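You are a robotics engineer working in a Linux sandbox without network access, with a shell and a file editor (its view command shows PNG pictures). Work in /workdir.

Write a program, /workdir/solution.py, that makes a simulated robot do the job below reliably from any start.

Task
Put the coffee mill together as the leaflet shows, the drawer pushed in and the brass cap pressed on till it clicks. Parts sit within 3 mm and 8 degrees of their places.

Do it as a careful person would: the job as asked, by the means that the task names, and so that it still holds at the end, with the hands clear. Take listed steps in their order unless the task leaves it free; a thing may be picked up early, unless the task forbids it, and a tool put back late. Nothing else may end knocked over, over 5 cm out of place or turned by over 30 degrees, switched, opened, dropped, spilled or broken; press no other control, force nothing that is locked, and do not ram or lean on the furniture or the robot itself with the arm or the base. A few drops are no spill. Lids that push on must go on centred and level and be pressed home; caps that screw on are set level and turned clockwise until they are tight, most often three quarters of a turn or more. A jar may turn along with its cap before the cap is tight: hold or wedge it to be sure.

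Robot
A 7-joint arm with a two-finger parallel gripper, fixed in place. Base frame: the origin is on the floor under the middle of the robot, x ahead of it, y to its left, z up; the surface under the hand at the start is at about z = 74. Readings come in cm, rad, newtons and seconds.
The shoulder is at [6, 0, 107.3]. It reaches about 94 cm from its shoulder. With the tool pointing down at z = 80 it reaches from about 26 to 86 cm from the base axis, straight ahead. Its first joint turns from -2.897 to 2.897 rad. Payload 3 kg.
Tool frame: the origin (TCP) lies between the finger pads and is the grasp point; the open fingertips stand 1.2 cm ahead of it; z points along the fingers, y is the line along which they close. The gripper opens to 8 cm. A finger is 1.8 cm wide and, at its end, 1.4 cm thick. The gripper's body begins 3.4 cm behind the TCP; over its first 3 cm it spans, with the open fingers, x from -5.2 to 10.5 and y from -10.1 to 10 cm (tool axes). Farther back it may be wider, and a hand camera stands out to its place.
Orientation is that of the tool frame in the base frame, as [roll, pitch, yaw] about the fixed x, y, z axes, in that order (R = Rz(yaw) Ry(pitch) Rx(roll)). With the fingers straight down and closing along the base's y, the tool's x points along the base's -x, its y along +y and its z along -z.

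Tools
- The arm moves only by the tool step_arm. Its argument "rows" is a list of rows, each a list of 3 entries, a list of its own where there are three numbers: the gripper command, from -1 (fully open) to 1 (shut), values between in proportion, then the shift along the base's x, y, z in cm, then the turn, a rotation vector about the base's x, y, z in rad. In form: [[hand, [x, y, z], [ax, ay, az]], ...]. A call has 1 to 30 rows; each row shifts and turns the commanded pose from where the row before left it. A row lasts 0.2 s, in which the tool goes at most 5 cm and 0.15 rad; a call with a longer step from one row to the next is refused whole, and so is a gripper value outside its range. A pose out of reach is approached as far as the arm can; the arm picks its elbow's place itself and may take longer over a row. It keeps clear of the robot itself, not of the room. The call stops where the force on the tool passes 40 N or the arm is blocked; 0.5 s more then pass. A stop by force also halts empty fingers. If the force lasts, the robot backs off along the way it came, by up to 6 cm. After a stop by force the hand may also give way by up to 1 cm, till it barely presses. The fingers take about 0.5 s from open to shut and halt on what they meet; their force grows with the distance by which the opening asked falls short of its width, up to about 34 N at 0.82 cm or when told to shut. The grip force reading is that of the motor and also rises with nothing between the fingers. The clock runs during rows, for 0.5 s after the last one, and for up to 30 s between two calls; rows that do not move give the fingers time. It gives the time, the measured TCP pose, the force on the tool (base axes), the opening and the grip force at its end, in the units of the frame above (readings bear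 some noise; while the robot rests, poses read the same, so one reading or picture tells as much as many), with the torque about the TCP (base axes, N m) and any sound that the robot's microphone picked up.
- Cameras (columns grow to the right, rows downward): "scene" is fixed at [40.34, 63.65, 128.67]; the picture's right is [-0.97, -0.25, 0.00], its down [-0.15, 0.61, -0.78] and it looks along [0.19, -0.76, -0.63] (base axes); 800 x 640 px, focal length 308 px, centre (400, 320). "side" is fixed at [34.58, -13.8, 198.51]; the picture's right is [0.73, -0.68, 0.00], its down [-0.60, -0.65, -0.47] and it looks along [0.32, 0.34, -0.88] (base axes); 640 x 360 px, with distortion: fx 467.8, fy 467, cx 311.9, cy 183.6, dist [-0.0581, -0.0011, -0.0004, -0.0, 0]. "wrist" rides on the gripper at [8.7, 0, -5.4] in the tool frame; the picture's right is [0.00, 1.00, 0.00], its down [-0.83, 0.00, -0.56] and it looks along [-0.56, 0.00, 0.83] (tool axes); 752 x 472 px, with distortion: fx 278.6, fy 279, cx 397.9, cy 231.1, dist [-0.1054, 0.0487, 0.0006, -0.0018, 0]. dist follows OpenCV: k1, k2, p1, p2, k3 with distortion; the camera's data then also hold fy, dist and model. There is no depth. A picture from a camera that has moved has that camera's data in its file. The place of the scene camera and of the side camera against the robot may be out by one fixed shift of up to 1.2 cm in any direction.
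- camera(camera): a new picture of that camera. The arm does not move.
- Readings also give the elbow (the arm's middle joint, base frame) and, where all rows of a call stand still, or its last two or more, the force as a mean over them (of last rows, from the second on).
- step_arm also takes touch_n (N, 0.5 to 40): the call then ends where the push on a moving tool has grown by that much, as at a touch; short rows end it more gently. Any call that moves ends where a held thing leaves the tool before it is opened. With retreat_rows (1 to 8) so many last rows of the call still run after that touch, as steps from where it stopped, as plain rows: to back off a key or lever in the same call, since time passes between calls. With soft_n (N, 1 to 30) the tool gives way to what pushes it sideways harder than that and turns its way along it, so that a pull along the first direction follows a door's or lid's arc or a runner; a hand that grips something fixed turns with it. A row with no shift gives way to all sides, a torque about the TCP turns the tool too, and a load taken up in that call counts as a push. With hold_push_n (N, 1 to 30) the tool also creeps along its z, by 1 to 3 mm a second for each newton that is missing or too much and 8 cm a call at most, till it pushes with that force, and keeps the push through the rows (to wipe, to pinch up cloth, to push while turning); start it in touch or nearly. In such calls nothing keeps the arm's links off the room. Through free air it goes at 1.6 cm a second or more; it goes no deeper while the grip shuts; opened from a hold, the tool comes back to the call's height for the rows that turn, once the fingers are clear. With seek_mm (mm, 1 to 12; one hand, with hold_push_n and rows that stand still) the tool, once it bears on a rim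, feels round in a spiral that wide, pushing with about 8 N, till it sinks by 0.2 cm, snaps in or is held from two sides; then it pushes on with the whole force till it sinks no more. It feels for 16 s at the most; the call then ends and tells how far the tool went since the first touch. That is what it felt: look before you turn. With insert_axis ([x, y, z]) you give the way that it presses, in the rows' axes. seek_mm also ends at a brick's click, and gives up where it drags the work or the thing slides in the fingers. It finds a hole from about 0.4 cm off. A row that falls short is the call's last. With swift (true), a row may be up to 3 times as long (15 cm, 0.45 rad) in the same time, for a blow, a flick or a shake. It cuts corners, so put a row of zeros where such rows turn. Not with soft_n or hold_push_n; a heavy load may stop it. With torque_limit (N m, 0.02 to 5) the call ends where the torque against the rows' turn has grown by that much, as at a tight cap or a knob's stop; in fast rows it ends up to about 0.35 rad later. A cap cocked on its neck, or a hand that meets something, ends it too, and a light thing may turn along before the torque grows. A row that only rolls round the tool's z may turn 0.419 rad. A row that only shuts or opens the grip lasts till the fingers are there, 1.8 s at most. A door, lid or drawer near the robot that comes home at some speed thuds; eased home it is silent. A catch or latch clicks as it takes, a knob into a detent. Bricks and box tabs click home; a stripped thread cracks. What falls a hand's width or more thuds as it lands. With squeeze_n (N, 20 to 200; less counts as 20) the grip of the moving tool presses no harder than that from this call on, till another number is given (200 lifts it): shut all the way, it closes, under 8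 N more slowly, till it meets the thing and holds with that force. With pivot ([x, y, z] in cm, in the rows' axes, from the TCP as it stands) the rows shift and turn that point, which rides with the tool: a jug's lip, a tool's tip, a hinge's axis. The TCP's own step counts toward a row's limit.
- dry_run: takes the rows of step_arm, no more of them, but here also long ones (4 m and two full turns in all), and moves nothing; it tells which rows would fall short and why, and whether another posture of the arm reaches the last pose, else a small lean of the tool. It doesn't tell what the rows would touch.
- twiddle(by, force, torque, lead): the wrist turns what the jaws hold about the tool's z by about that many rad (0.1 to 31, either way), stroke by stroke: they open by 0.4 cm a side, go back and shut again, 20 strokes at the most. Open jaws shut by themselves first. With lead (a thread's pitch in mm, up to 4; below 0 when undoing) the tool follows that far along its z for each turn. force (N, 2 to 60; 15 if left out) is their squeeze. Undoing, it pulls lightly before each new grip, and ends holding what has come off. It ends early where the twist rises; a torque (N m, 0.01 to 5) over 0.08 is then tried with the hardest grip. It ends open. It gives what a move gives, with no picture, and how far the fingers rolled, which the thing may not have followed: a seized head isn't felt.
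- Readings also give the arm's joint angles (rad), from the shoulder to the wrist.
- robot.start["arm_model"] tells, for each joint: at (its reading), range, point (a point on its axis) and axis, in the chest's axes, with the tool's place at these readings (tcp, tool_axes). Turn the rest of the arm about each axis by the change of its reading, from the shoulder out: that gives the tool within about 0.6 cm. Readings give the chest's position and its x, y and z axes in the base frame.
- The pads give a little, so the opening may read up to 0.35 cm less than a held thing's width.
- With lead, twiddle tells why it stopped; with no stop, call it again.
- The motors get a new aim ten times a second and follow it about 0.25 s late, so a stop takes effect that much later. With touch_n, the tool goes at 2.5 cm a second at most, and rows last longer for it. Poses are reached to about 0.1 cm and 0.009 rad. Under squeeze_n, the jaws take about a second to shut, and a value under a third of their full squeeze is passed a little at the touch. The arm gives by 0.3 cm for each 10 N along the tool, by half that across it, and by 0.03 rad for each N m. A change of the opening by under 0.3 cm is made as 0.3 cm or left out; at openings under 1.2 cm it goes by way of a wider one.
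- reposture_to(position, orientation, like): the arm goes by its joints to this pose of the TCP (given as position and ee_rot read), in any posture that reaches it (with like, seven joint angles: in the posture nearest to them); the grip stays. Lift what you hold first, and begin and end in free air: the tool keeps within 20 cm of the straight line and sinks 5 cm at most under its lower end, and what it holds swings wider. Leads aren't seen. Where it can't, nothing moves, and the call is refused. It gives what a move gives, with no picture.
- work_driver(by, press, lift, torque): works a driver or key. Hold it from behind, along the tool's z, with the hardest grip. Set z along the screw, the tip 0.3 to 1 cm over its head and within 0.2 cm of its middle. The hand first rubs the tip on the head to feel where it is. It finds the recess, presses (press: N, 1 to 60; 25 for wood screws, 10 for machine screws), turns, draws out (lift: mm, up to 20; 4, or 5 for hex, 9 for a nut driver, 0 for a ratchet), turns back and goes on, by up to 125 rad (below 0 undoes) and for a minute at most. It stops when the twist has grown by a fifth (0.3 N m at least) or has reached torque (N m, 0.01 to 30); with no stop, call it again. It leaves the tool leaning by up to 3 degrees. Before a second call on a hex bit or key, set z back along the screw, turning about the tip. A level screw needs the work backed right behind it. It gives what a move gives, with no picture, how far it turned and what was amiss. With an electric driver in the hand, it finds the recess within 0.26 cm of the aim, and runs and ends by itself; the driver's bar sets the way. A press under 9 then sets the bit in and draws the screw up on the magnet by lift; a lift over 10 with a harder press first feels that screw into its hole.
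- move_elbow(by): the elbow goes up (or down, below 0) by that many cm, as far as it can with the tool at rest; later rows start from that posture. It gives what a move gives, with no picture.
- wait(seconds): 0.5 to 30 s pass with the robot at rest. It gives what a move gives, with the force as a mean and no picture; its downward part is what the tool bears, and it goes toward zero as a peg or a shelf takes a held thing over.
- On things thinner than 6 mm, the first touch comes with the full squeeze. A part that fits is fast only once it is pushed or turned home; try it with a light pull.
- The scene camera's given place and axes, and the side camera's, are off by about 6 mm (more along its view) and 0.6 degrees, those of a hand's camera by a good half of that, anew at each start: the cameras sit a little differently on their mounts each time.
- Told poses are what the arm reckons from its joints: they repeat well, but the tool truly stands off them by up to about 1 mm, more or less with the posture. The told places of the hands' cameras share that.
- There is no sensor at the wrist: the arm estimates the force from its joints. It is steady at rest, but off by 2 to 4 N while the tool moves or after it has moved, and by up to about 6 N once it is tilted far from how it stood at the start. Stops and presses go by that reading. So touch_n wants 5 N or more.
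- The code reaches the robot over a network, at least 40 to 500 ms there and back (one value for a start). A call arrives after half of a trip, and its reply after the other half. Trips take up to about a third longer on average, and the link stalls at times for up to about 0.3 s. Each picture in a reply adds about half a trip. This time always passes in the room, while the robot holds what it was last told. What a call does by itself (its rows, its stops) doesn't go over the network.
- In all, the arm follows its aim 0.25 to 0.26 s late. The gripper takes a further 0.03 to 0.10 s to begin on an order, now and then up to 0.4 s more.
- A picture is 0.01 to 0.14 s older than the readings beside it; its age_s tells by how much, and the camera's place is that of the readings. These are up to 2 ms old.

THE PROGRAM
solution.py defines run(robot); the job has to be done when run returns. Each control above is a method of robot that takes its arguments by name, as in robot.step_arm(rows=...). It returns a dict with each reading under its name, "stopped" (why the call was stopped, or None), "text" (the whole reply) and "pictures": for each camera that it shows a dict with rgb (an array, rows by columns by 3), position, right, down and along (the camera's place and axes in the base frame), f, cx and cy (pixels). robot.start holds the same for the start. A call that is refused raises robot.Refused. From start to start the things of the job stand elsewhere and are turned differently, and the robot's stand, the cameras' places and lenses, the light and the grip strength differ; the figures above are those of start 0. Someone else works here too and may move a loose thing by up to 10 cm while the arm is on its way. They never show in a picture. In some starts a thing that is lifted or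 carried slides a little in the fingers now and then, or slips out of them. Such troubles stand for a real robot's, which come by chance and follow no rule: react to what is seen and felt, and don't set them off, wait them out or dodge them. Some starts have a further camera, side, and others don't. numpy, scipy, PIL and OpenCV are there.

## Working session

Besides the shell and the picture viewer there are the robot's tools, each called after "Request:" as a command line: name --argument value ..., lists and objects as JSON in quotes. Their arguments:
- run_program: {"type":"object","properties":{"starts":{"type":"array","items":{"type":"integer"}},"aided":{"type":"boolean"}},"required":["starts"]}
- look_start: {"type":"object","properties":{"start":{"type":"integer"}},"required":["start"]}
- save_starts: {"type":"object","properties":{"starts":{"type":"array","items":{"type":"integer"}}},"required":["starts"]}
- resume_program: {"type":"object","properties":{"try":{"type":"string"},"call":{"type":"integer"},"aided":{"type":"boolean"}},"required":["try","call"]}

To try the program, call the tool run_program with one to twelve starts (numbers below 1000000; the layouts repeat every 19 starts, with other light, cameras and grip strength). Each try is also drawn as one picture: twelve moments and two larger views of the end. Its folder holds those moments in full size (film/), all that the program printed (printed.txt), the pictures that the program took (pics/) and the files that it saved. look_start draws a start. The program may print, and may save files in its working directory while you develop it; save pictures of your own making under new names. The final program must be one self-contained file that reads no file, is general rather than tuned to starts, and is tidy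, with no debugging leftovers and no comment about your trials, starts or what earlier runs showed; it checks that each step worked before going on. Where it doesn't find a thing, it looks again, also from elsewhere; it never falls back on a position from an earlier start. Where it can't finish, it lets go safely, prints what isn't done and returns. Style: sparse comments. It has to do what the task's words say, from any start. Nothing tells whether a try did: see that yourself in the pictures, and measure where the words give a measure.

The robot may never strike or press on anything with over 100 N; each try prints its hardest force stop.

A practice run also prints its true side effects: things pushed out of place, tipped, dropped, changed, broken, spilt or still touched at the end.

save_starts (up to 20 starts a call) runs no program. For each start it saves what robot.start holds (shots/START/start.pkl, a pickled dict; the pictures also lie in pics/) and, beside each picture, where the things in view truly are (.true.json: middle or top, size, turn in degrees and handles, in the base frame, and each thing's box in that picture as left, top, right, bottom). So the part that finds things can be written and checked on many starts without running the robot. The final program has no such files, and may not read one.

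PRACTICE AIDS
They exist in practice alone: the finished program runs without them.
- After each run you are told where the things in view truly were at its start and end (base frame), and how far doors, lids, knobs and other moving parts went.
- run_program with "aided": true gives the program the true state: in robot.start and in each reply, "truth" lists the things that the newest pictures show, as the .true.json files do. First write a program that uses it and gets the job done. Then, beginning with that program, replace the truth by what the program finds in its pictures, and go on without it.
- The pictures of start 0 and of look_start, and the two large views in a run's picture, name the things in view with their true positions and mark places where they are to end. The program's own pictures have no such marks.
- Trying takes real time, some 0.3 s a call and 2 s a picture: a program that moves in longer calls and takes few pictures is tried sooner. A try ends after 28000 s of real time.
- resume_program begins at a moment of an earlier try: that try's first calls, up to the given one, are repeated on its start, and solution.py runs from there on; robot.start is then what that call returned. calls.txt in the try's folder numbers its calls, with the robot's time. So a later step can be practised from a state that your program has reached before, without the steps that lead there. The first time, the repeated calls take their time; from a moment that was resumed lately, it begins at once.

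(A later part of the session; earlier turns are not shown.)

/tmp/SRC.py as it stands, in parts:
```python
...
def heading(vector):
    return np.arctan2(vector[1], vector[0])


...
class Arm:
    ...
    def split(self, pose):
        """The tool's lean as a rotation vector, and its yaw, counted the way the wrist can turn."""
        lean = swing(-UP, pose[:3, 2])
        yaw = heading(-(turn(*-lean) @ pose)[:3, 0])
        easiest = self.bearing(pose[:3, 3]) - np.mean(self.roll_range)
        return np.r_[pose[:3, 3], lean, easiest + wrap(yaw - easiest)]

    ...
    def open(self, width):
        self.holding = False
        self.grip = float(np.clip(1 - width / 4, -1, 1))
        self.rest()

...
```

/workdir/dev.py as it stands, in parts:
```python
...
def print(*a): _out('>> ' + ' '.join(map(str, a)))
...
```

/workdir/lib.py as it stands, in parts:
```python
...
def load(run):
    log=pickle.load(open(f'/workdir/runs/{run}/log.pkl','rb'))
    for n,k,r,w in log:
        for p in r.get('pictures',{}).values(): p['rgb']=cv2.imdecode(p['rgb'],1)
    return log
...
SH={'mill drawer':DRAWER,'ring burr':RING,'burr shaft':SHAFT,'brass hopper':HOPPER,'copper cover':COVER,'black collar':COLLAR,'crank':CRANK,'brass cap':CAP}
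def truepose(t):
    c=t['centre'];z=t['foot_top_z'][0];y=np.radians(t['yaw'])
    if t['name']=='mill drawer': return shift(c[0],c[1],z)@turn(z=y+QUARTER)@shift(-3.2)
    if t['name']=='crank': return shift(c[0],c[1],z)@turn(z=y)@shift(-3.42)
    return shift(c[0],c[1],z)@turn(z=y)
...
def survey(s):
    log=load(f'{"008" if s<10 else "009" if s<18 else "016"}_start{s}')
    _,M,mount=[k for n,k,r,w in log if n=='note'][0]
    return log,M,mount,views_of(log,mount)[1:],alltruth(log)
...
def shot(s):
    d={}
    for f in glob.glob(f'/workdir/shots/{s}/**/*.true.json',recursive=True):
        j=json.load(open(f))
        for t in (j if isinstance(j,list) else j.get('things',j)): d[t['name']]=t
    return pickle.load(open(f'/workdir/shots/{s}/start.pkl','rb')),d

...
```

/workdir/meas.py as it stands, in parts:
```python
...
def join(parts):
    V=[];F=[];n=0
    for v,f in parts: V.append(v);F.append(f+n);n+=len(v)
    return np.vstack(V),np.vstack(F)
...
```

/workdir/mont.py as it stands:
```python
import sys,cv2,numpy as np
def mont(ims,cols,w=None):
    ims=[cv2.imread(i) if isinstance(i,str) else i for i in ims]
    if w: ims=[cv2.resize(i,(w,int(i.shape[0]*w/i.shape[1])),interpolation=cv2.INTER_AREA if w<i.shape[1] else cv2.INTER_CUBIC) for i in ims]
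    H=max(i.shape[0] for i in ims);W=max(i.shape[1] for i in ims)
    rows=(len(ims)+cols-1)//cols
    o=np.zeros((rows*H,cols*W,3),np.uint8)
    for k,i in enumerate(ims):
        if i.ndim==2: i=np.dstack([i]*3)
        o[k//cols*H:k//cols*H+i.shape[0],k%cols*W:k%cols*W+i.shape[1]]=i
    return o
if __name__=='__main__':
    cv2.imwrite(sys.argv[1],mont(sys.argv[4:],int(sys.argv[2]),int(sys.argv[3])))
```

```bash
cd /workdir && cat src/5_scout.py src/6_job.py
```

```text
# Finding things

SEARCH_ORDER = cover, drawer, hopper, ring, crank, collar, cap, shaft
SURE, DOUBTFUL = 0.3, 0.1


def upright_poses(part):
    return [turn(z=yaw) @ shift(*-part.shape.middle * [1, 1, 0]) for yaw in ([0] if part.round else YAWS)]


def recognise_mill(view):
    guesses = [shift(*place) @ turn(z=yaw) for _, place in mill_candidates(view)[:1] for yaw in np.arange(0, 6.28, 0.1)]
    guesses.sort(key=lambda pose: -agreement(MILL, pose, [view], within=2.5))
    fitted = [fit(MILL, pose, [view], (1, 1, 0.3, 0, 0, 0.1), reach=0.6)[0] for pose in guesses[:6]]
    return best_of((agreement(MILL, pose, [view]), pose) for pose in fitted)


class Scout:
    """Takes the pictures that make the bench's map and keep it true."""

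    def __init__(self, arm):
        self.arm, self.mount = arm, np.eye(4)
        self.to_tool = inv(camera_pose(arm.robot.start["pictures"]["wrist"])) @ arm.pose
        mill, views = self.survey(*self.find_mill())
        self.area = apply(mill, grid(np.arange(-40, 30, 0.5), np.arange(-54, 54, 0.5)))
        self.bare = apply(mill, grid(np.arange(-28, 15, 1.5), np.arange(-44, 44, 1.5)).reshape(-1, 3))
        for view in views:
            view.balance(self.bare, [(MILL, mill)])
        self.bench = Bench(arm, mill, find_leaflet(mill, views))
        self.top = table_top(self.area, views, self.bench.things())
        doubts = {part: guess for part in SEARCH_ORDER for guess in [self.search(part, views)]
                  if part not in self.bench.poses}
        for part, guess in doubts.items():
            self.find(part, guess)

    def picture(self):
        picture = self.arm.robot.camera(camera="wrist")["pictures"]["wrist"]
        return View(picture, self.mount, camera_pose(picture) @ self.to_tool, self.arm.opening)

    def look(self):
        view = self.picture()
        view.balance(self.bare, self.bench.things())
        return view

    def find_mill(self):
        arm = self.arm
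        hints = [arm.bearing(place) for _, place in mill_candidates(View(arm.robot.start["pictures"]["scene"]))]
        for bearing in hints[:1] + [0, 0.9, -0.9, 1.8, -1.8]:
            arm.face(bearing)
            for _, place in mill_candidates(self.picture())[:2]:
                arm.travel(arm.within_reach(shift(*place + 30 * UP) @ pointing(arm.bearing(place))))
                view = self.picture()
                score, mill = recognise_mill(view)
                if score > 0.55:
                    return shift(z=TABLE - mill[2, 3]) @ mill, view
        raise Failed("the mill's body was not found")

    def survey(self, mill, first):
        """Views from all round give both the mill's pose and the camera's mounting."""
        arm, views = self.arm, [first]
        over = shift(*mill[:3, 3]) @ turn(z=arm.bearing(mill[:3, 3]))
        round_it = (-1.4, 4, 26), (-1.4, -2, 16), (0, -2, 15), (1.5, -2, 16), (1.5, 4, 26), (2.95, 0, 22)
        stands = [over @ turn(z=yaw) @ shift(ahead, 0, height) @ pointing(0) for yaw, ahead, height in round_it]
        stands += [arm.within_reach(mill @ shift(-12, side, 26) @ pointing(0)) for side in (24, -24)]
        for stand in stands:
            arm.travel(stand)
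            views.append(self.picture())
        for reach in (0.7, 0.2):
            mill, correction = fit(MILL, mill, views, (1, 1, 0.03, 0, 0, 0.1) + (0.4,) * 3 + (0.01,) * 3, reach=reach)
            self.mount = self.mount @ correction
            for view in views:
                view.pose = view.told @ self.mount
        return mill, views

    def search(self, part, views):
        """Enters the part in the map if the views show it; gives its likeliest place."""
        score, pose = search(part.shape, upright_poses(part), self.area, self.top, views, self.bench.things())
        if score > SURE:
            self.bench.poses[part] = pose
        return (pose if score > DOUBTFUL else self.bench.mill)[:3, 3]

    def look_round(self, stands):
        views = []
        for stand in stands:
            self.bench.go(self.bench.viewpoint(*stand))
            views.append(self.look())
        return views

    def find(self, part, near):
        """Looks for a part round a place, then all over the table, then where it most likely is."""
        bench = self.bench
        bench.poses.pop(part, None)
        sweep = [(apply(bench.mill, [x, y, 0]), 26, 0) for x, y in ((-18, 22), (0, 24), (-10, 0), (0, -24), (-18, -22))]
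        for stage in range(3):
            close = [(near, 20, yaw) for yaw in (-0.9, 0.3, 1.5)]
            near = self.search(part, self.look_round(sweep if stage == 1 else close))
            if part in bench.poses:
                return
        raise Failed(f"the {part} was not found")

    def locate(self, part, views, rise=0.0):
        """Refines a loose part's pose: (how well the last view bears it out, pose)."""
        pose, others = self.bench.poses[part], self.bench.things(part)
        spread = (0.4, 0.4, rise, 0, 0, 0 if part.round and upright(pose) else 0.1)
        pose = best_fit(part.shape, [pose], views, spread, others)[1]
        return rating(part.shape, pose, views[-1:], others), pose

    def check_loose(self, view):
        """Finds again what should show in the view but has gone; True if all was in place."""
        bench = self.bench
        gone = {part: bench.poses[part][:3, 3] for part in bench.loose()
                if norm(bench.poses[part][:3, 3] - view.eye) < 38
                and view.sees(bench.points(part)[::5], bench.things(part)).mean() > 0.8
                and self.locate(part, [view])[0] < DOUBTFUL}
        for part, place in gone.items():
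            self.find(part, place)
        return not gone

    def locate_mill(self, views, others=()):
        """The told poses shift a little with the posture, so the mill is measured anew in each."""
        bench = self.bench
        mill = fit(MILL, bench.mill, views, (0.1, 0.1, 0.05, 0, 0, 0.002), bench.things()[2:] + list(others), 0.2)[0]
        for part in bench.fitted:
            bench.poses[part] = mill @ inv(bench.mill) @ bench.poses[part]
        bench.mill = mill
        if shaft in bench.fitted:
            others = bench.things(shaft) + list(others)
            bench.poses[shaft] = best_fit(SHAFT, [bench.poses[shaft]], views, (0.05, 0.05, 0, 0, 0, 0), others)[1]

    def seated(self, part, views):
        """Whether the views show the part in its place."""
        bench = self.bench
        seat, others = bench.mill @ part.seat, bench.things(part)
        spread = (0.2, 0.2, 0.1, 0.02, 0.02, 0 if part.round else 0.1)
        score, bench.poses[part] = best_fit(part.shape, [seat], views, spread, others)
        error = inv(seat) @ bench.poses[part]
        off = norm(apply(error, part.shape.middle) - part.shape.middle)
        note('seated', part, (apply(error, part.shape.middle) - part.shape.middle).round(2), np.degrees(rotvec(error)).round(1), score, rating(part.shape, bench.poses[part], views, others))
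        return score > 0.45 and off < 0.4 and norm(rotvec(error)) < np.radians(8)


# The job

TOUCH = 6.0
SLACK = 0.35
NUDGES = [(0, 0)] + [(radius * np.cos(angle), radius * np.sin(angle))
                     for radius, count in ((0.09, 4), (0.18, 8)) for angle in np.arange(count) * 2 * np.pi / count]


class Job:
    def __init__(self, arm):
        self.arm = arm
        self.scout = Scout(arm)
        self.bench = self.scout.bench
        self.held = np.eye(4)    # the held part's pose in the tool's frame

    def assemble(self):
        for part in PARTS:
            for _ in range(10):
                self.handle(*self.bench.next_move(part))
                if part in self.bench.fitted:
                    print(f"The {part} is in place.")
                    break
            else:
                raise Failed(f"the {part} did not go in")

    def handle(self, part, tool, target, fits):
        try:
            if not self.pick(part, tool):
                return
            if not fits:
                self.put_down(part, target)
            elif part is drawer:
                self.fit_drawer()
            else:
                self.stack(part, inv(self.bench.mill) @ target)
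        except Dropped:
            print(f"The {part} slipped out of the fingers.")
            self.arm.open(8)
            self.scout.find(part, self.arm.pose[:3, 3])

    def pick(self, part, tool):
        arm, bench, scout = self.arm, self.bench, self.scout
        grasp = inv(bench.poses[part]) @ tool
        bench.go(shift(z=8) @ tool)
        arm.open(jaw_opening(part))
        views = [scout.look()]
        if not scout.check_loose(views[0]):
            return False
        bench.poses[part] = pose = scout.locate(part, views)[1]
        if arm.move(shift(z=3) @ pose @ grasp, step=1.5) and arm.move(pose @ grasp, step=0.4, touch_n=8):
            score, pose = scout.locate(part, views + [scout.look()], 0.1)
            if score > DOUBTFUL:
                arm.settle(pose @ grasp)
                arm.shut()
        if arm.grip < 1 or abs(arm.opening - part.width) > 0.45:
            arm.open(jaw_opening(part))
            arm.move(shift(z=8) @ arm.pose, step=1.5)
            scout.find(part, pose[:3, 3])
            return False
        self.held = inv(arm.pose) @ pose
        self.held[1, 3] -= (self.held @ grasp)[1, 3]
        del bench.poses[part]
        arm.holding = True
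        return True

    def follow(self, part, view, *hints):
        """Notices if the part has slid in the fingers; hints are poses that it may have come to."""
        pose, others = view.tool @ self.held, self.bench.things()
        pads = shift(*view.tool[:3, 3]) @ turn(z=heading(view.tool[:, 1]) - QUARTER)
        slides = [pads @ shift(z=z) @ turn(y=y) @ inv(pads) @ pose for z in (0, -0.4) for y in (0, -0.15, 0.15)]
        spread = (0.3, 0.01, 0.3, 0.002, 0.1, 0 if part.round else 0.1)
        slid = best_fit(part.shape, slides + list(hints), [view], spread, others, pads)[1]
        before, after = (agreement(part.shape, each, [view], others, 2.5) for each in (pose, slid))
        note('slide', part, before, after, (inv(pads) @ slid @ inv(pose) @ pads))
        if after > before + 0.12:
            self.held = inv(view.tool) @ slid
        return after > before + 0.12

    def carry(self, part, pose):
        self.bench.go(pose @ inv(self.held), apply(self.held, part.shape.points))

    def aim(self, part):
        self.arm.rest()
        view = self.scout.picture()
        self.follow(part, view)
        self.scout.locate_mill([view], [(part.shape, view.tool @ self.held)])

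    def left(self, target, way=-UP):
        return (target - self.arm.pose @ self.held)[:3, 3] @ way

    def release(self, part):
        self.bench.poses[part] = self.arm.pose @ self.held
        self.arm.open(part.width + 1.2)

    def put_down(self, part, target):
        self.carry(part, shift(z=1.5) @ target)
        self.follow(part, self.scout.picture())
        self.arm.move(shift(z=0.6) @ target @ inv(self.held), step=0.5)
        self.arm.move(shift(z=-0.3) @ target @ inv(self.held), step=0.12, touch_n=TOUCH)
        self.release(part)
        self.bench.poses[part] = target

    def put_back(self, part):
        self.put_down(part, self.bench.resting_place(part, self.held))

    def insert(self, part, target, way, run, slack):
        """Slides the part along way to within slack of the target, trying to the sides where it catches."""
        arm = self.arm
        across = np.array([np.cross(arm.pose[:3, 1], way), arm.pose[:3, 1]])
        at_entry = shift(*-part.entry * way) @ target
        for nudge in NUDGES:
            aim = shift(*nudge @ across) @ target @ inv(self.held)
            arm.settle(shift(*-run * way) @ aim)
            arm.move(shift(*0.25 * way) @ aim, step=0.12, touch_n=TOUCH)
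            self.follow(part, self.scout.picture(), target, at_entry)
            if self.left(target, way) < slack:
                return True
            run = self.left(target, way) + 0.25
        return False

    def fit_drawer(self):
        arm, bench = self.arm, self.bench
        before = shift(-11.2, 0, 1.0) @ drawer.seat
        self.carry(drawer, bench.mill @ before)
        self.aim(drawer)
        inward = bench.mill[:3, 0]
        if not self.insert(drawer, bench.mill @ shift(-DRAWER_RUN, 0, 0.2) @ drawer.seat, inward, 9.3 - DRAWER_RUN, 0.6):
            arm.move(shift(*self.left(bench.mill @ before, inward) * inward) @ arm.pose, step=0.5)
            return self.put_back(drawer)
        arm.move(shift(z=-0.2) @ arm.pose, step=0.1, touch_n=TOUCH)
        self.release(drawer)
        arm.move(shift(*5 * UP - inward) @ arm.pose, step=1.0)
        self.push_drawer()
        self.check_seat(drawer)

    def push_drawer(self):
        arm, bench = self.arm, self.bench
        home = bench.mill @ shift(-8.55, 0, 3.2) @ pointing(0, -0.25)
        inward = bench.mill[:3, 0]
        arm.open(0.4)
        bench.go(shift(*-(DRAWER_RUN + 1.5) * inward) @ home)
        for force in (10, 20, 30):
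            arm.move(shift(*0.6 * inward) @ home, step=0.25, touch_n=force)
            if (home - arm.pose)[:3, 3] @ inward < 0.2:
                break
        arm.move(shift(*-inward) @ arm.pose, step=0.5)

    def on_shaft(self, pose):
        return shift(*apply(self.bench.poses[shaft], [0, 0, 10.5])[:2] - pose[:2, 3]) @ pose

    def stack(self, part, seat):
        """Lowers the part onto the mill; seat is its pose there, in the mill's frame."""
        arm, bench = self.arm, self.bench
        self.carry(part, shift(z=part.entry + 1.2) @ bench.mill @ seat)
        self.aim(part)
        target = self.on_shaft(bench.mill @ seat) if part in (crank, cap) else bench.mill @ seat
        if self.insert(part, target, -UP, part.entry + 0.3, 1.6 if part is crank else SLACK) and part is crank:
            self.engage_crank(target)
        if self.left(target) > SLACK:
            arm.move(shift(z=part.entry + 1.2 - self.left(target)) @ arm.pose, step=0.4)
            return self.put_back(part)
        self.release(part)
        if part is cap:
            self.press_cap()
        self.check_seat(part)

    def turn_crank(self, target, angle):
        """Turns the crank about the target's axis to that angle from it, under a light push."""
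        now = inv(target) @ self.arm.pose @ self.held
        sweep = np.linspace(heading(now[:, 0]), angle, 6)[1:]
        self.arm.move(*(target @ shift(z=now[2, 3]) @ turn(z=each) @ inv(self.held) for each in sweep),
                      spin=0.05, hold_push_n=5, insert_axis=[0, 0, -1])

    def engage_crank(self, target):
        for angle in (0.6, -0.6, 0.6, -0.6):
            if self.left(target) > SLACK:
                self.turn_crank(target, angle)
        # Going past the mark and back leaves the shaft's flats centred in the hub.
        for angle in (-0.4, 0.2, 0):
            self.turn_crank(self.bench.mill @ crank.seat, angle)

    def press_cap(self):
        arm, bench = self.arm, self.bench
        top = apply(bench.poses[cap], [0, 0, 1.81 + FINGERTIP])
        press = shift(*top) @ pointing(arm.split(arm.pose)[-1])
        arm.move(shift(z=3) @ arm.pose, step=1.0)
        arm.open(0)
        arm.move(shift(z=0.6) @ press, step=0.5)
        arm.settle(shift(z=0.4) @ press)
        for force in (14, 22, 32):
            if any("snap" in sound for sound in arm.heard):
                break
            arm.move(shift(z=-2) @ press, step=0.1, touch_n=force)

    def check_seat(self, part):
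        arm, bench, scout = self.arm, self.bench, self.scout
        views = []
        for rise in (3, 6):
            arm.move(shift(z=rise) @ arm.pose, step=1.2, rest=2)
            views.append(scout.look())
        bench.poses[part] = bench.mill @ part.seat
        scout.locate_mill(views)
        if scout.seated(part, views):
            bench.fitted.append(part)
        else:
            scout.find(part, bench.mill[:3, 3])
        return part in bench.fitted


def run(robot):
    arm = Arm(robot)
    Job(arm).assemble()
```

```bash
cd /workdir && cat dev.py summ.py tr.sh calls.py stops.py pv.py t6.py t7.py lib.py
```

```text
# ---- development wrapper ----
import pickle as _pickle, time as _time, sys as _sys, traceback as _tb
class _Rec:
    def __init__(s, robot):
        s._r = robot; s.Refused = robot.Refused; s.start = robot.start; s.log = [('start', {}, s._pack(robot.start), '')]
    def _pack(s, r):
        r = dict(r); r['pictures'] = {k: dict(p, rgb=cv2.imencode('.png', p['rgb'])[1]) for k, p in r.get('pictures', {}).items()}
        return r
    def __getattr__(s, name):
        def call(**kw):
            r = getattr(s._r, name)(**kw)
            f = _sys._getframe(1); where = []
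            while f and f.f_code.co_name != 'run':
                where.append(f.f_code.co_name); f = f.f_back
            s.log.append((name, kw, s._pack(r), '<'.join(where)))
            return r
        return call
_run = run
def _note(*a):
    _rec.log.append(('note', a, {}, ''))
def note(*a): _out('   ~' + ' '.join(_fmt(x) for x in a))
def _fmt(x):
    if isinstance(x, Part): return x.name
    if isinstance(x, View): return 'V'
    if isinstance(x, Shape): return 'S'
    if isinstance(x, np.ndarray) and x.shape == (4, 4):
        return '[%.2f %.2f %.2f|%.1f %.1f %.1f]' % (*x[:3, 3], *Rotation.from_matrix(x[:3, :3]).as_euler('xyz', True))
    if isinstance(x, (tuple, list, np.ndarray)): return '(' + ' '.join(_fmt(y) for y in x) + ')'
    if isinstance(x, (float, np.floating)): return '%.2f' % x
    return str(x)
_lines = []
def _out(t): _lines.append(t)
_print = print
def print(*a): _out('>> ' + ' '.join(map(str, a)))
def _ncalls(): return sum(e[0] != 'note' for e in _rec.log) - 1
def _trace(cls, *names):
    for name in names:
        if not hasattr(cls, name): continue
        def make(name, f):
            def g(self, *a, **k):
                n0 = _ncalls()
                try:
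                    r = f(self, *a, **k)
                except Exception as e:
                    _out(f'#{n0}-{_ncalls()} {name}{_fmt(a)} RAISED {e!r}'); raise
                b = getattr(self, 'bench', None); sc = getattr(self, 'scout', self)
                extra = ' left %.2f' % self.left(*a[1:3]) if name == 'insert' else ' left %.2f' % self.left(a[0]) if name == 'engage_crank' else ' held ' + _fmt(self.held) if name in ('pick', 'follow') else ' mill ' + _fmt(b.mill) if name == 'locate_mill' else ''
                _out(f'#{n0}-{_ncalls()} {name}{_fmt(a)} -> {_fmt(r)}{extra}')
                if b is not None and hasattr(b, 'poses'):
                    _note(name, str(a[0]) if a and isinstance(a[0], Part) else '', dict(mill=b.mill, leaflet=b.leaflet, mount=sc.mount, held=getattr(self, 'held', None), poses={p.name: T for p, T in b.poses.items()}, fitted=[p.name for p in b.fitted]))
                return r
            return g
        setattr(cls, name, make(name, getattr(cls, name)))
_trace(Scout, 'find_mill', 'search', 'find', 'locate', 'locate_mill')
_trace(Bench, 'next_move')
_trace(Job, 'pick', 'follow', 'insert', 'put_down', 'engage_crank', 'press_cap', 'check_seat', 'put_back', 'push_drawer')
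def run(robot):
    global _rec
    _rec = _Rec(robot); t = _time.process_time()
    try:
        _run(_rec)
    except Exception:
        print(_tb.format_exc())
    finally:
        print('cpu %.0f' % (_time.process_time() - t))
        open('trace.txt', 'w').write('\n'.join(_lines) + '\n')
        _print(' | '.join(l[3:][-90:].replace(' is in place.', '').replace('The ', '') for l in _lines if l.startswith('>> '))[-400:])
        _pickle.dump(_rec.log, open('log.pkl', 'wb'))
import sys,re,glob
for pat in sys.argv[1:]:
  for d in sorted(glob.glob(f'/workdir/runs/{pat}*'),key=lambda d:int(d.split('start')[-1])):
    out=[];part=''
    for l in open(d+'/trace.txt'):
        m=re.match(r'#(\d+)-(\d+) (\w+)\((.*)',l)
        if m:
            a,b,n,rest=int(m[1]),int(m[2]),m[3],m[4]
            if n=='next_move' and 'RAISED' not in l:
                part=rest.split('-> (')[1].split(' [')[0].replace('burr ','').replace(' burr','');out.append('| '+(part if 'True)' in l[-8:] else '('+part+')'))
            if 'RAISED' in l: out.append(f'{n}!{l.split("RAISED ")[1].strip()}@{b}')
            elif n=='insert': out.append(f'i{b-a}:{rest.split(" ")[-1]}')
            elif n=='find': out.append(f'FIND({rest.split(" (")[0][:10]})@{a}')
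            elif n=='pick' and '-> False' in l: out.append(f'MISS@{b}')
            elif n=='engage_crank': out.append(f'e{b-a}:{rest.split(" ")[-1]}')
            elif n=='check_seat' and '-> False' in l: out.append(f'NOTSEATED@{b}')
            elif n=='follow' and '-> True' in l: out.append(f'SLID@{b}')
    print(d.split('/')[-1],' '.join(out))
# tr.sh RUN a b
awk -v a=$2 -v b=$3 '{ if (match($0,/^#[0-9]+-[0-9]+/)) { split(substr($0,2,RLENGTH-1),x,"-"); n=x[2] } if (n>=a && n<=b) print substr($0,1,170) }' /workdir/runs/$1/trace.txt
from lib import *
log=load(sys.argv[1]);a,b=(int(sys.argv[2]),int(sys.argv[3])) if len(sys.argv)>2 else (0,9999)
i=0
for n,k,r,w in log[1:]:
    if n!='note': i+=1
    if not a<=i<=b: continue
    if 'position' in r: print(i,n,len(k.get('rows',[])),{x:y for x,y in k.items() if x!='rows'},r['position'],r['contact_force'],r['opening'],*( [r['joint angles'],r['elbow']] if 'J' in sys.argv else []),[l[:150] for l in r["text"].split("\n") if not l.startswith(("clock","position","ee_rot","contact_f","wrist_t","opening","grasp_f","joint a","elbow:","chest","joints allow","stops so"))],w.replace('_rows<','')[:40])
    elif n=='note': print('   note',k[0])
    else: print(i,n,w[:40])
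import pickle,sys,glob
for pat in sys.argv[1:]:
  for d in sorted(glob.glob(f'/workdir/runs/{pat}*'),key=lambda d:int(d.split('start')[-1])):
    log=[e for e in pickle.load(open(d+'/log.pkl','rb')) if e[0]!='note']
    for i,(n,k,r,w) in enumerate(log):
        t=r.get('text','');st=r.get('stopped')
        odd=[l[:110] for l in t.split('\n') if 'out of reach' in l or l.startswith('heard') and 'snap' not in l]
        if st and 'as much as was asked' not in st or odd:
            print(d.split('/')[-1],i,r['position'],r['opening'],(st or '')[:130],odd,w.replace('_rows<','').replace('<g<','<')[:42])
"""pv.py RUN call... : pictures at those calls with the map drawn"""
from lib import *
run=sys.argv[1];ev=events(run);V=ev[-1][3];ims=[]
for c in map(int,sys.argv[2:]):
    v=min(V,key=lambda v:abs(v.n-c));n,p,st,_,i=next((e for e in ev if e[4]>=v.n),ev[-1])
    items=[(MILL,st['mill'])]+[(PN[k].shape,T) for k,T in st['poses'].items()]
    im=draw(v,items)
    if n=='follow': im=draw(v,[(PN[p].shape,v.tool@st['held'])],img=im,col=(0,0,255))
    cv2.putText(im,str(v.n),(5,25),0,.8,(255,0,0),2);ims.append(im)
if len(ims)%2: ims.append(ims[0]*0)
cv2.imwrite('v/a.png',np.vstack([np.hstack(ims[i:i+2]) for i in range(0,len(ims),2)]))
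from lib import *
class R: pass
def bench_of(run,k=-1):
    log=load(run);r=R();r.start=log[0][2];arm=Arm(r)
    st=[k for n,k,r,w in log if n=='note'][k][2]
    b=Bench(arm,st['mill'],st['leaflet']);b.poses={PN[k]:T for k,T in st['poses'].items()};b.fitted=[PN[k] for k in st['fitted']]
    return b
if __name__=='__main__':
    b=bench_of('019_start0');print(inv(b.mill)@b.leaflet)
    for p in b.poses: print(p,(inv(b.mill)@b.poses[p])[:3,3],b.can_take(p,b.cloud(p)),min(b.cost(t,jaw_opening(p),b.cloud(p)) for t in list(grasps(p,b.poses[p],True))[::1]) if p in(ring,shaft) else '')
    print(b.blockers(ring),len(b.free_spots(shaft,b.poses[shaft])),b.plan(shaft,b.free_spots(shaft,b.poses[shaft]),True))
    c=b.cloud(ring,shaft)
    for t in grasps(ring,b.poses[ring],True):
        bx=hand_boxes(jaw_opening(ring));r=b.room(t,bx,c[c[:,2]>lowest(t,bx)])
        if r>0: print(np.degrees([heading(-t[:,0]),lean_of(t)]).round(),round(r,2),b.arm.strain(t),b.cost(t,5.6,c))
from t6 import *
import time
for run,part in (('020_start8',cap),('020_start17',cap),('020_start2',cap),('019_start0',ring)):
    b=bench_of(run);t=time.time();c=b.cloud(part)
    P=sorted(b.picks(part,c,True),key=lambda p:p[0]);print(run,len(P),time.time()-t)
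    for co,g in P[:3]:
        T=g.at(b.poses[part]);bx=hand_boxes(g.opening);print('  ',round(co,2),np.degrees([heading(-T[:,0]),np.arcsin(T[2,0])]).round(),g.aside,g.risk,round(g.width,2),round(b.room(T,bx,c[c[:,2]>lowest(T,bx)]),2))
b=bench_of('020_start8');c=b.cloud(*PARTS);del b.poses[collar]
for part in (collar,):
  for x in np.arange(15,-13,-1.5):
    l=''
    for y in np.arange(0,14,1.5):
        b.poses[part]=b.mill@shift(x,y)
        if gap(bounds(part.shape.points),apply(inv(b.poses[part]),c))<.1: l+='#';continue
        l+='.' if any(b.picks(part,c,False)) else 'm' if any(b.picks(part,c,True)) else 'X'
    print('%5.1f'%x,l,flush=True)
import glob,pickle,sys,os
_src=''.join(open(f).read() for f in sorted(glob.glob('/workdir/src/*.py')))
exec(compile(_src,'SRC','exec'))
open('/tmp/SRC.py','w').write(_src)
from mont import mont
def note(*a): pass
np.set_printoptions(precision=3,suppress=True,linewidth=170)
def load(run):
    log=pickle.load(open(f'/workdir/runs/{run}/log.pkl','rb'))
    for n,k,r,w in log:
        for p in r.get('pictures',{}).values(): p['rgb']=cv2.imdecode(p['rgb'],1)
    return log
def views_of(log,mount=np.eye(4)):
    out=[];last=None
    for n,k,r,w in log:
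        if 'position' in r: last=r
        if 'wrist' in r.get('pictures',{}):
            T=shift(*last['position']);T[:3,:3]=Rotation.from_euler('xyz',last['ee_rot']).as_matrix()
            C=camera_pose(r['pictures']['wrist'])
            if not out: tt=inv(C)@T
            v=View(r['pictures']['wrist'],mount,C@tt,last['opening']);v.truth=r.get('truth');v.opening=last['opening'];v.where=w;out.append(v)
    return out
SH={'mill drawer':DRAWER,'ring burr':RING,'burr shaft':SHAFT,'brass hopper':HOPPER,'copper cover':COVER,'black collar':COLLAR,'crank':CRANK,'brass cap':CAP}
def truepose(t):
    c=t['centre'];z=t['foot_top_z'][0];y=np.radians(t['yaw'])
    if t['name']=='mill drawer': return shift(c[0],c[1],z)@turn(z=y+QUARTER)@shift(-3.2)
    if t['name']=='crank': return shift(c[0],c[1],z)@turn(z=y)@shift(-3.42)
    return shift(c[0],c[1],z)@turn(z=y)
def alltruth(log):
    d={}
    for n,k,r,w in log:
        for t in r.get('truth',[]) or []:
            if t['name'] in SH: d.setdefault(t['name'],t)
    return d
def draw(v,items,S=1,img=None,col=(0,255,0)):
    if img is None: img=cv2.resize(np.clip(v.image,0,255).astype(np.uint8)[...,::-1],None,fx=S,fy=S,interpolation=cv2.INTER_CUBIC)
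    for sh,T in items:
        p,_=v.outline(sh,T,[],spacing=2.5/S)
        if len(p):
            for q in v.project(apply(T,p)): cv2.circle(img,(int((q[0]+.5)*S),int((q[1]+.5)*S)),0 if S==1 else 1,col,-1)
    return img
def survey(s):
    log=load(f'{"008" if s<10 else "009" if s<18 else "016"}_start{s}')
    _,M,mount=[k for n,k,r,w in log if n=='note'][0]
    return log,M,mount,views_of(log,mount)[1:],alltruth(log)
import json
def shot(s):
    d={}
    for f in glob.glob(f'/workdir/shots/{s}/**/*.true.json',recursive=True):
        j=json.load(open(f))
        for t in (j if isinstance(j,list) else j.get('things',j)): d[t['name']]=t
    return pickle.load(open(f'/workdir/shots/{s}/start.pkl','rb')),d

PN={p.name:p for p in PARTS}
def events(run,recal=False):
    """(name, part, state, views so far, call number)"""
    log=load(run);st=[k for n,k,r,w in log if n=='note'];mount=st[0][2]['mount']
    if recal:
        Mx,c=fit(MILL,st[0][2]['mill'],views_of(log,mount)[2:11],(1,1,.02,0,0,.1,.4,.4,.4,.01,.01,.01),reach=.2);mount=mount@c;print(run,c[:3,3],rotvec(c),Mx[:3,3],np.degrees(heading(Mx[:,0])).round(2))
    V=views_of(log,mount);out=[];nv=0;i=-1
    for n,k,r,w in log:
        if n=='note': out.append((k[0],k[1],k[2],V[:nv],i))
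        else:
            i+=1
            if 'wrist' in r.get('pictures',{}): V[nv].n=i;nv+=1
    return out
def crop(v,items,S=4,pad=14,around=None,cols=((0,255,0),(0,0,255),(255,0,255))):
    sh,T=around or items[0];px=v.project(apply(T,sh.points));a=np.maximum(px.min(0)-pad,0).astype(int)*S;b=np.minimum(px.max(0)+pad,v.size).astype(int)*S
    img=cv2.resize((255*(np.clip(v.image,0,255)/255)**.7).astype(np.uint8)[...,::-1],None,fx=S,fy=S,interpolation=cv2.INTER_CUBIC)
    for it,c in zip(items,cols):
        p,_=v.outline(*it,[],spacing=2.5)
        for q in v.project(apply(it[1],p)): cv2.circle(img,(int((q[0]+.5)*S),int((q[1]+.5)*S)),1,c,-1)
    return img[a[1]:b[1],a[0]:b[0]]
def row(ims,h):
    return np.hstack([cv2.resize(i,(max(1,int(i.shape[1]*h/i.shape[0])),h),interpolation=cv2.INTER_AREA) for i in ims])
```

```bash
cd /workdir && ls runs | tail -30 && ls runs/020_start8 runs/020_start8/film && ls shots/8 shots/8/pics 2>/dev/null; nproc; free -g
```

```text
012_start18
013_start18
014_start18
015_start18
016_start18
017_start12
017_start5
017_start6
017_start9
018_start12
018_start13
018_start16
018_start5
018_start6
018_start9
019_start0
019_start9
020_start0
020_start1
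020_start10
020_start11
020_start14
020_start15
020_start17
020_start2
020_start3
020_start4
020_start7
020_start8
021_start0
runs/020_start8:
calls.txt
film
film.png
log.pkl
pics
printed.txt
solution.py
trace.txt

runs/020_start8/film:
00_0s.png
01_17s.png
02_72s.png
03_99s.png
04_117s.png
05_141s.png
06_186s.png
07_224s.png
08_265s.png
09_311s.png
10_385s.png
11_444s.png
shots/8:
pics
start.pkl

shots/8/pics:
000_scene.json
000_scene.png
000_scene.true.json
000_side.json
000_side.png
000_side.true.json
000_wrist.json
000_wrist.png
000_wrist.true.json
2
               total        used        free      shared  buff/cache   available
Mem:               3           0           3           0           0           3
Swap:              0           0           0
```

Request:
look_start --start 8

```text
clock: 0.0
position: [38.09, 28.16, 105.32]
ee_rot: [3.141, 0.0, 3.142]
contact_force: [0.0, 0.0, 0.0]
wrist_torque: [0.0, 0.0, 0.0]
opening: 8.01
grasp_force: 0.1
joint angles: [0.719, -0.344, 0.0, 2.485, 0.0, 1.0, 0.719]
elbow: [3.8, -1.9, 139.8]
chest position: [0.01, 0.0, 107.29]
chest axes: [[1.0, 0.0004, 0.0], [-0.0004, 1.0, 0.0], [0.0, 0.0, 1.0]]
pictures: runs/022_start8/pics/000_scene.png, runs/022_start8/pics/000_wrist.png, runs/022_start8/pics/000_side.png
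```

View /workdir/runs/020_start8/film.png

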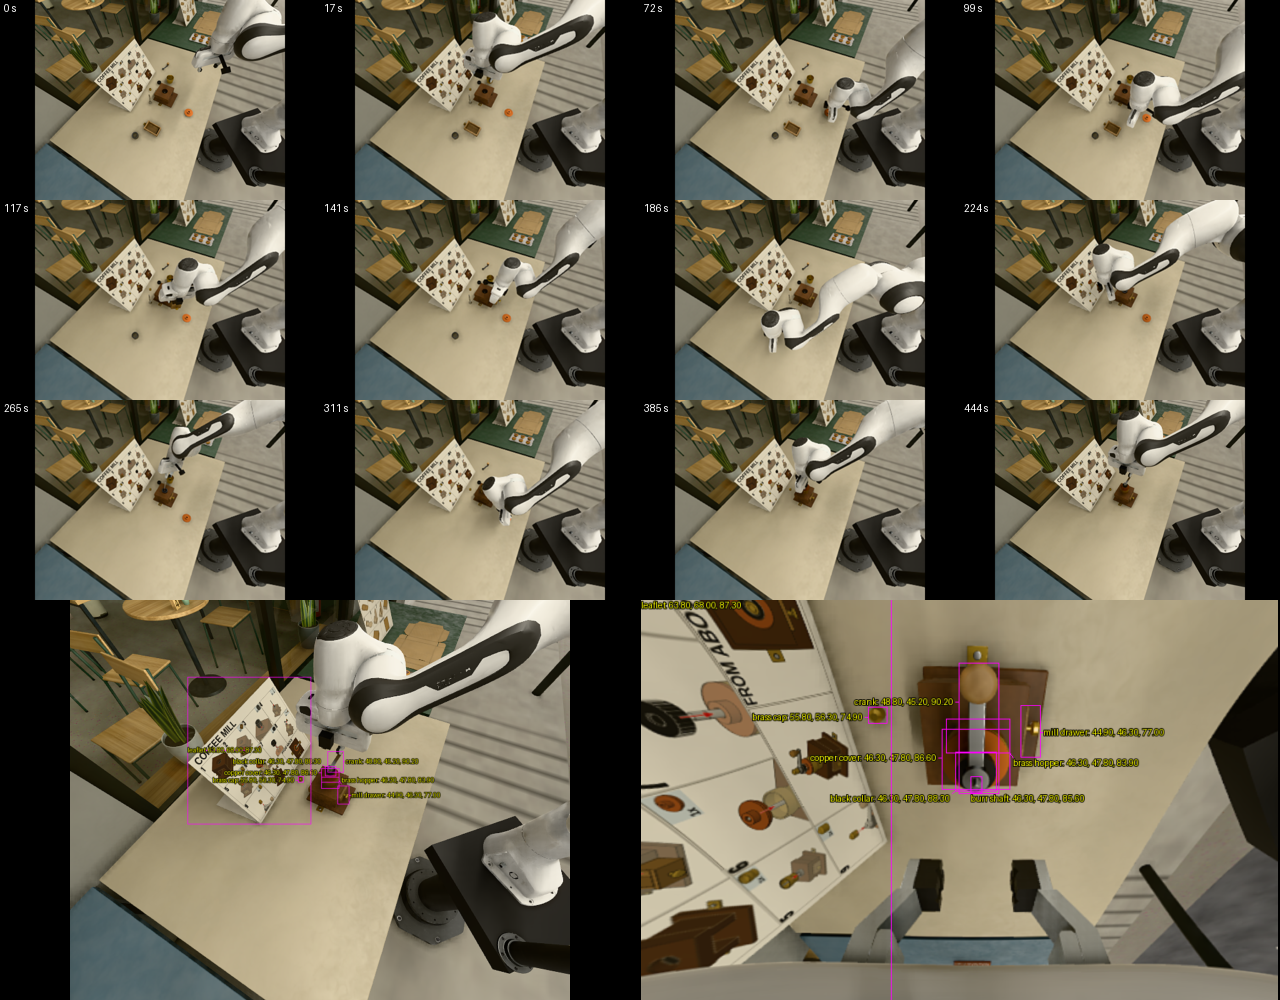

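```bash
cd /workdir && cat > t10.py <<'E'
from lib import *
for s in range(19):
    st,d=shot(s)
    try:
        log,M,mount,V,tr=survey(s)
    except Exception as e:
        print(s,e);continue
    d={**tr,**d}
    print(s,'mill',M[:2,3].round(0),np.degrees(heading(M[:,0])).round(),' '.join('%s(%.0f,%.0f)'%(n.split()[-1],*(inv(M)@truepose(d[n]))[:2,3]) for n in SH if n in d), [k for k in d if k not in SH])
E
python t10.py
```

```text
0 mill [60. 34.] 45.0 drawer(-14,12) burr(10,1) shaft(10,7) hopper(13,-22) cover(-14,-15) collar(1,-21) crank(-3,-37) cap(-16,-4) []
1 mill [46. 48.] 45.0 drawer(6,20) burr(-2,20) shaft(-4,14) hopper(-19,-2) cover(-12,-20) collar(11,-6) crank(1,-36) cap(7,-12) []
2 mill [61. -9.] -0.0 drawer(6,33) burr(-4,-16) shaft(7,17) hopper(-5,16) cover(-11,-26) collar(13,-9) crank(5,-23) cap(-15,1) []
3 mill [ 62. -24.] 0.0 drawer(-7,26) burr(-16,-3) shaft(-4,13) hopper(-23,-15) cover(10,-5) collar(4,-16) crank(-9,-37) cap(-17,-16) []
4 mill [ 72. -19.] -0.0 drawer(-18,24) burr(-3,12) shaft(7,15) hopper(6,-34) cover(-19,-3) collar(10,5) crank(9,1) cap(-7,-9) []
5 mill [62. -9.] -0.0 drawer(-20,14) burr(-16,2) shaft(-3,19) hopper(13,10) cover(-17,-14) collar(2,-21) crank(-9,-37) cap(10,-12) []
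6 mill [ 56. -24.] -0.0 drawer(3,20) burr(-13,22) shaft(-5,17) hopper(-1,-19) cover(-14,-38) collar(-9,-9) crank(-11,9) cap(-0,13) []
7 mill [ 61. -14.] 0.0 drawer(16,20) burr(18,3) shaft(-8,13) hopper(-6,-23) cover(-22,-0) collar(-8,-38) crank(-7,-11) cap(4,-25) []
8 mill [46. 48.] 45.0 drawer(-0,26) burr(4,35) shaft(7,10) hopper(3,-16) cover(-21,5) collar(10,-10) crank(14,-25) cap(13,-1) []
9 mill [57. 37.] 45.0 drawer(-11,28) burr(12,34) shaft(9,15) hopper(10,-11) cover(-0,-18) collar(-6,-29) crank(-12,-39) cap(17,-13) []
10 mill [61. -9.] 0.0 drawer(-8,31) burr(9,13) shaft(-7,18) hopper(-1,-19) cover(-12,-29) collar(9,-14) crank(-13,1) cap(11,-7) []
11 mill [57. 31.] -0.0 drawer(-18,19) burr(-6,-16) shaft(4,11) hopper(2,-15) cover(14,-16) collar(-12,-12) crank(17,-9) cap(11,-29) []
12 mill [56. 11.] -0.0 drawer(-3,35) burr(-23,15) shaft(14,3) hopper(-8,-28) cover(6,-15) collar(-4,15) crank(9,-8) cap(-1,-17) []
13 mill [ 62. -19.] 0.0 drawer(5,30) burr(-7,17) shaft(1,12) hopper(16,-27) cover(-20,1) collar(12,-13) crank(-6,-16) cap(-20,-30) []
14 mill [56. 11.] -0.0 drawer(-22,20) burr(-5,12) shaft(-2,18) hopper(10,11) cover(-16,7) collar(-3,-25) crank(10,-3) cap(-8,-11) []
15 mill [57. 37.] 45.0 drawer(11,12) burr(15,-8) shaft(-7,14) hopper(-2,-39) cover(-18,-13) collar(8,-29) crank(5,-11) cap(1,-24) []
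16 mill [57. 37.] 45.0 drawer(13,26) burr(-7,17) shaft(4,13) hopper(4,-16) cover(-0,-31) collar(-16,-2) crank(-10,-21) cap(-14,4) []
17 mill [61. -9.] -0.0 drawer(-18,32) burr(-17,4) shaft(4,17) hopper(10,-21) cover(-11,12) collar(-23,-7) crank(-1,-16) cap(16,-4) []
18 mill [19. 62.] 90.0 drawer(15,13) burr(14,30) shaft(6,15) hopper(-3,-28) cover(-9,12) collar(-13,-8) crank(17,-1) cap(-17,9) []
```

```bash
cd /workdir && python summ.py 018 019 020 | cut -c1-420; python - <<'E'
import pickle,glob,collections
c=collections.Counter()
for d in glob.glob('/workdir/runs/0[12][089]_start*/log.pkl'):
    for n,k,r,w in pickle.load(open(d,'rb')):
        if r.get('heard'): c[(str(r['heard']),w.split('<')[2] if w.count('<')>2 else w)]+=1
for k,v in c.items(): print(k,v)
E
```

```text
018_start5 | (ring) | drawer FIND(drawer)@44 MISS@51 | drawer i5:-0.36 | ring i2:0.04 | shaft i4:0.05 | hopper i4:0.02 | cover i5:0.05 | collar i5:0.08 | crank i4:1.19 e4:0.10 | cap i4:0.16
018_start6 | drawer i11:-0.27 | ring i3:0.07 | shaft i4:0.08 | hopper i4:-0.02 | cover i5:0.06 | collar i5:0.10 | crank i4:1.08 e5:0.09 | cap i4:0.18
018_start9 FIND(cap)@22 | drawer i3:-0.11 | ring FIND(ring burr)@73 | ring i2:0.08 | shaft i4:0.08 | hopper i4:-0.05 | cover i5:0.15 | collar i5:-0.02 | crank i52:1.23 put_back!Failed('put back')@267
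018_start12 | (shaft) | (crank) | drawer i5:-0.23 | ring i4:0.06 | shaft FIND(burr shaft)@122 MISS@130 | shaft i4:0.12 | hopper i2:-0.29 | cover i5:0.09 | collar i5:0.04 | crank i4:0.06 e5:0.02 | cap i20:0.06
018_start13 | (cover) | drawer i5:-0.27 | ring i8:0.07 | shaft i4:0.01 | hopper i3:0.00 | cover i5:0.09 | collar i4:0.09 | crank i4:1.15 e5:0.13 | cap i35:0.11
018_start16 | (collar) FIND(collar)@28 MISS@35 | (cap) | drawer i4:-0.04 | ring i4:0.03 | shaft i4:-0.02 | hopper i4:-0.05 | cover i5:0.04 | collar i5:0.01 | crank i4:1.04 e5:0.01 | cap i8:0.16
019_start0 | (cap) | (drawer) | drawer i4:-0.02 next_move!Failed('the hand cannot get at the ring burr')@85
019_start9 FIND(cap)@22 | drawer i6:-0.04 | ring i5:-0.01 | shaft i5:0.03 | hopper i5:-0.02 | cover i4:-0.06 | collar i6:-0.02 | crank SLID@200 i5:1.11 e5:0.09 | cap i3:0.14
020_start0 | (shaft) | (ring) FIND(ring burr)@46 MISS@53 | (cap) | (ring) FIND(ring burr)@78 MISS@85 | (ring) FIND(ring burr)@94 MISS@101 | (ring) FIND(ring burr)@110 MISS@117 | (ring) FIND(ring burr)@126 MISS@133 | (ring) FIND(ring burr)@141 MISS@148 | (ring) FIND(ring burr)@156 MISS@163 | (ring) FIND(ring burr)@172 MISS@179
020_start1 | (hopper) | (drawer) | drawer i4:-0.14 | ring i5:-0.01 | shaft i5:-0.04 | hopper i5:-0.03 | cover i6:-0.06 | collar i6:-0.03 | crank i5:1.04 e6:-0.02 | cap i5:0.04
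020_start2 | (cap) | drawer i6:-0.32 | ring i5:0.04 | shaft i5:0.13 | hopper i5:-0.02 | cover i6:-0.08 | collar i6:0.02 | crank i5:1.11 e5:0.08 | cap FIND(cap)@238 | cap SLID@259 i20:0.25 FIND(cap)@293 NOTSEATED@299 | cap SLID@314 i5:0.17 FIND(cap)@333 NOTSEATED@339 | cap FIND(cap)@351 next_move!Failed('the hand cannot get at the cap')@358
020_start3 | (ring) | drawer i4:-0.35 | ring i5:-0.00 | shaft i5:0.06 find!Failed('the burr shaft was not found')@138 check_seat!Failed('the burr shaft was not found')@138
020_start4 | (cover) | (hopper) | drawer i6:-0.39 | ring FIND(cap)@91 MISS@98 | ring FIND(cap)@102 MISS@109 | ring FIND(cap)@113 MISS@120 | ring FIND(cap)@124 MISS@131 | ring FIND(cap)@135 MISS@142 | ring FIND(cap)@146 MISS@153 | ring FIND(cap)@157 MISS@164 | ring FIND(cap)@168 MISS@175 | ring FIND(cap)@179 MISS@186 | ring FIND(cap)@191 MISS@198
020_start7 | (cover) | drawer i6:-0.33 | ring i3:0.03 | shaft i5:0.06 | hopper i4:0.02 | cover i6:-0.08 | collar i4:0.02 | crank FIND(crank)@200 MISS@207 | crank FIND(crank)@215 MISS@222 | crank FIND(crank)@230 MISS@237 | crank FIND(crank)@245 MISS@253 | crank FIND(crank)@261 MISS@268 | crank FIND(crank)@276 MISS@283 | crank FIND(crank)@291 MISS@298 | crank FIND(crank)@306 MISS@313 | crank FIND(crank)@321 MISS@328 | 
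020_start8 | (cover) | drawer i6:-0.05 | ring i5:-0.00 | shaft i5:0.02 | hopper i5:0.04 | cover i6:-0.06 | collar i6:0.04 | crank SLID@211 i5:1.16 e4:0.10 next_move!Failed('the hand cannot get at the cap')@225
020_start10 | (crank) SLID@34 | drawer i6:-0.32 | ring i5:-0.04 | shaft i5:0.04 | hopper SLID@130 i5:0.03 | cover i6:-0.06 | collar i6:-0.03 | crank SLID@206 i5:1.01 e4:-0.05 | cap i65:0.94 | cap i65:0.98 | cap i64:0.96 | cap i62:0.98 | cap i61:1.02 | cap i63:0.99 | cap i65:0.99 | cap i58:0.97 | cap i27:-0.02
020_start11 | (crank) | drawer i6:-0.31 | ring i5:-0.02 | shaft i5:0.09 | hopper i5:-0.01 | cover i6:-0.03 | collar i6:0.04 | crank SLID@210 i5:1.07 e4:0.03 | cap i5:0.07
020_start14 | (cover) | (hopper) | (crank) | drawer i6:-0.26 | ring FIND(ring burr)@112 MISS@120 | ring FIND(ring burr)@128 MISS@136 | ring FIND(ring burr)@144 MISS@152 | ring FIND(ring burr)@160 MISS@168 | ring FIND(ring burr)@176 MISS@184 | ring i5:0.01 | shaft i5:0.05 | hopper i5:-0.02 | cover i6:-0.09 | collar i6:-0.03 | crank FIND(crank)@316 MISS@322 | crank FIND(crank)@331 MISS@337 | crank FIND(crank)@346 MISS@
020_start15 | (drawer) | drawer i6:-0.20 | ring i5:-0.06 | shaft i5:0.07 | hopper i5:-0.03 | cover i6:-0.08 | collar i6:-0.02 | (crank) | crank SLID@226 i5:0.88 e5:0.01 | cap i5:0.09
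020_start17 | (ring) | drawer SLID@56 i6:-0.24 | ring i4:-0.01 | shaft SLID@103 i5:-0.04 | hopper i5:-0.09 | cover i6:-0.03 | collar i6:-0.00 | crank FIND(crank)@203 | crank SLID@228 i4:0.07 e3:0.05 next_move!Failed('the hand cannot get at the cap')@236
('snap', 'press_cap') 9
('thud', 'open') 3
('thud, thud', 'travel') 1
('thud', 'travel') 1
```

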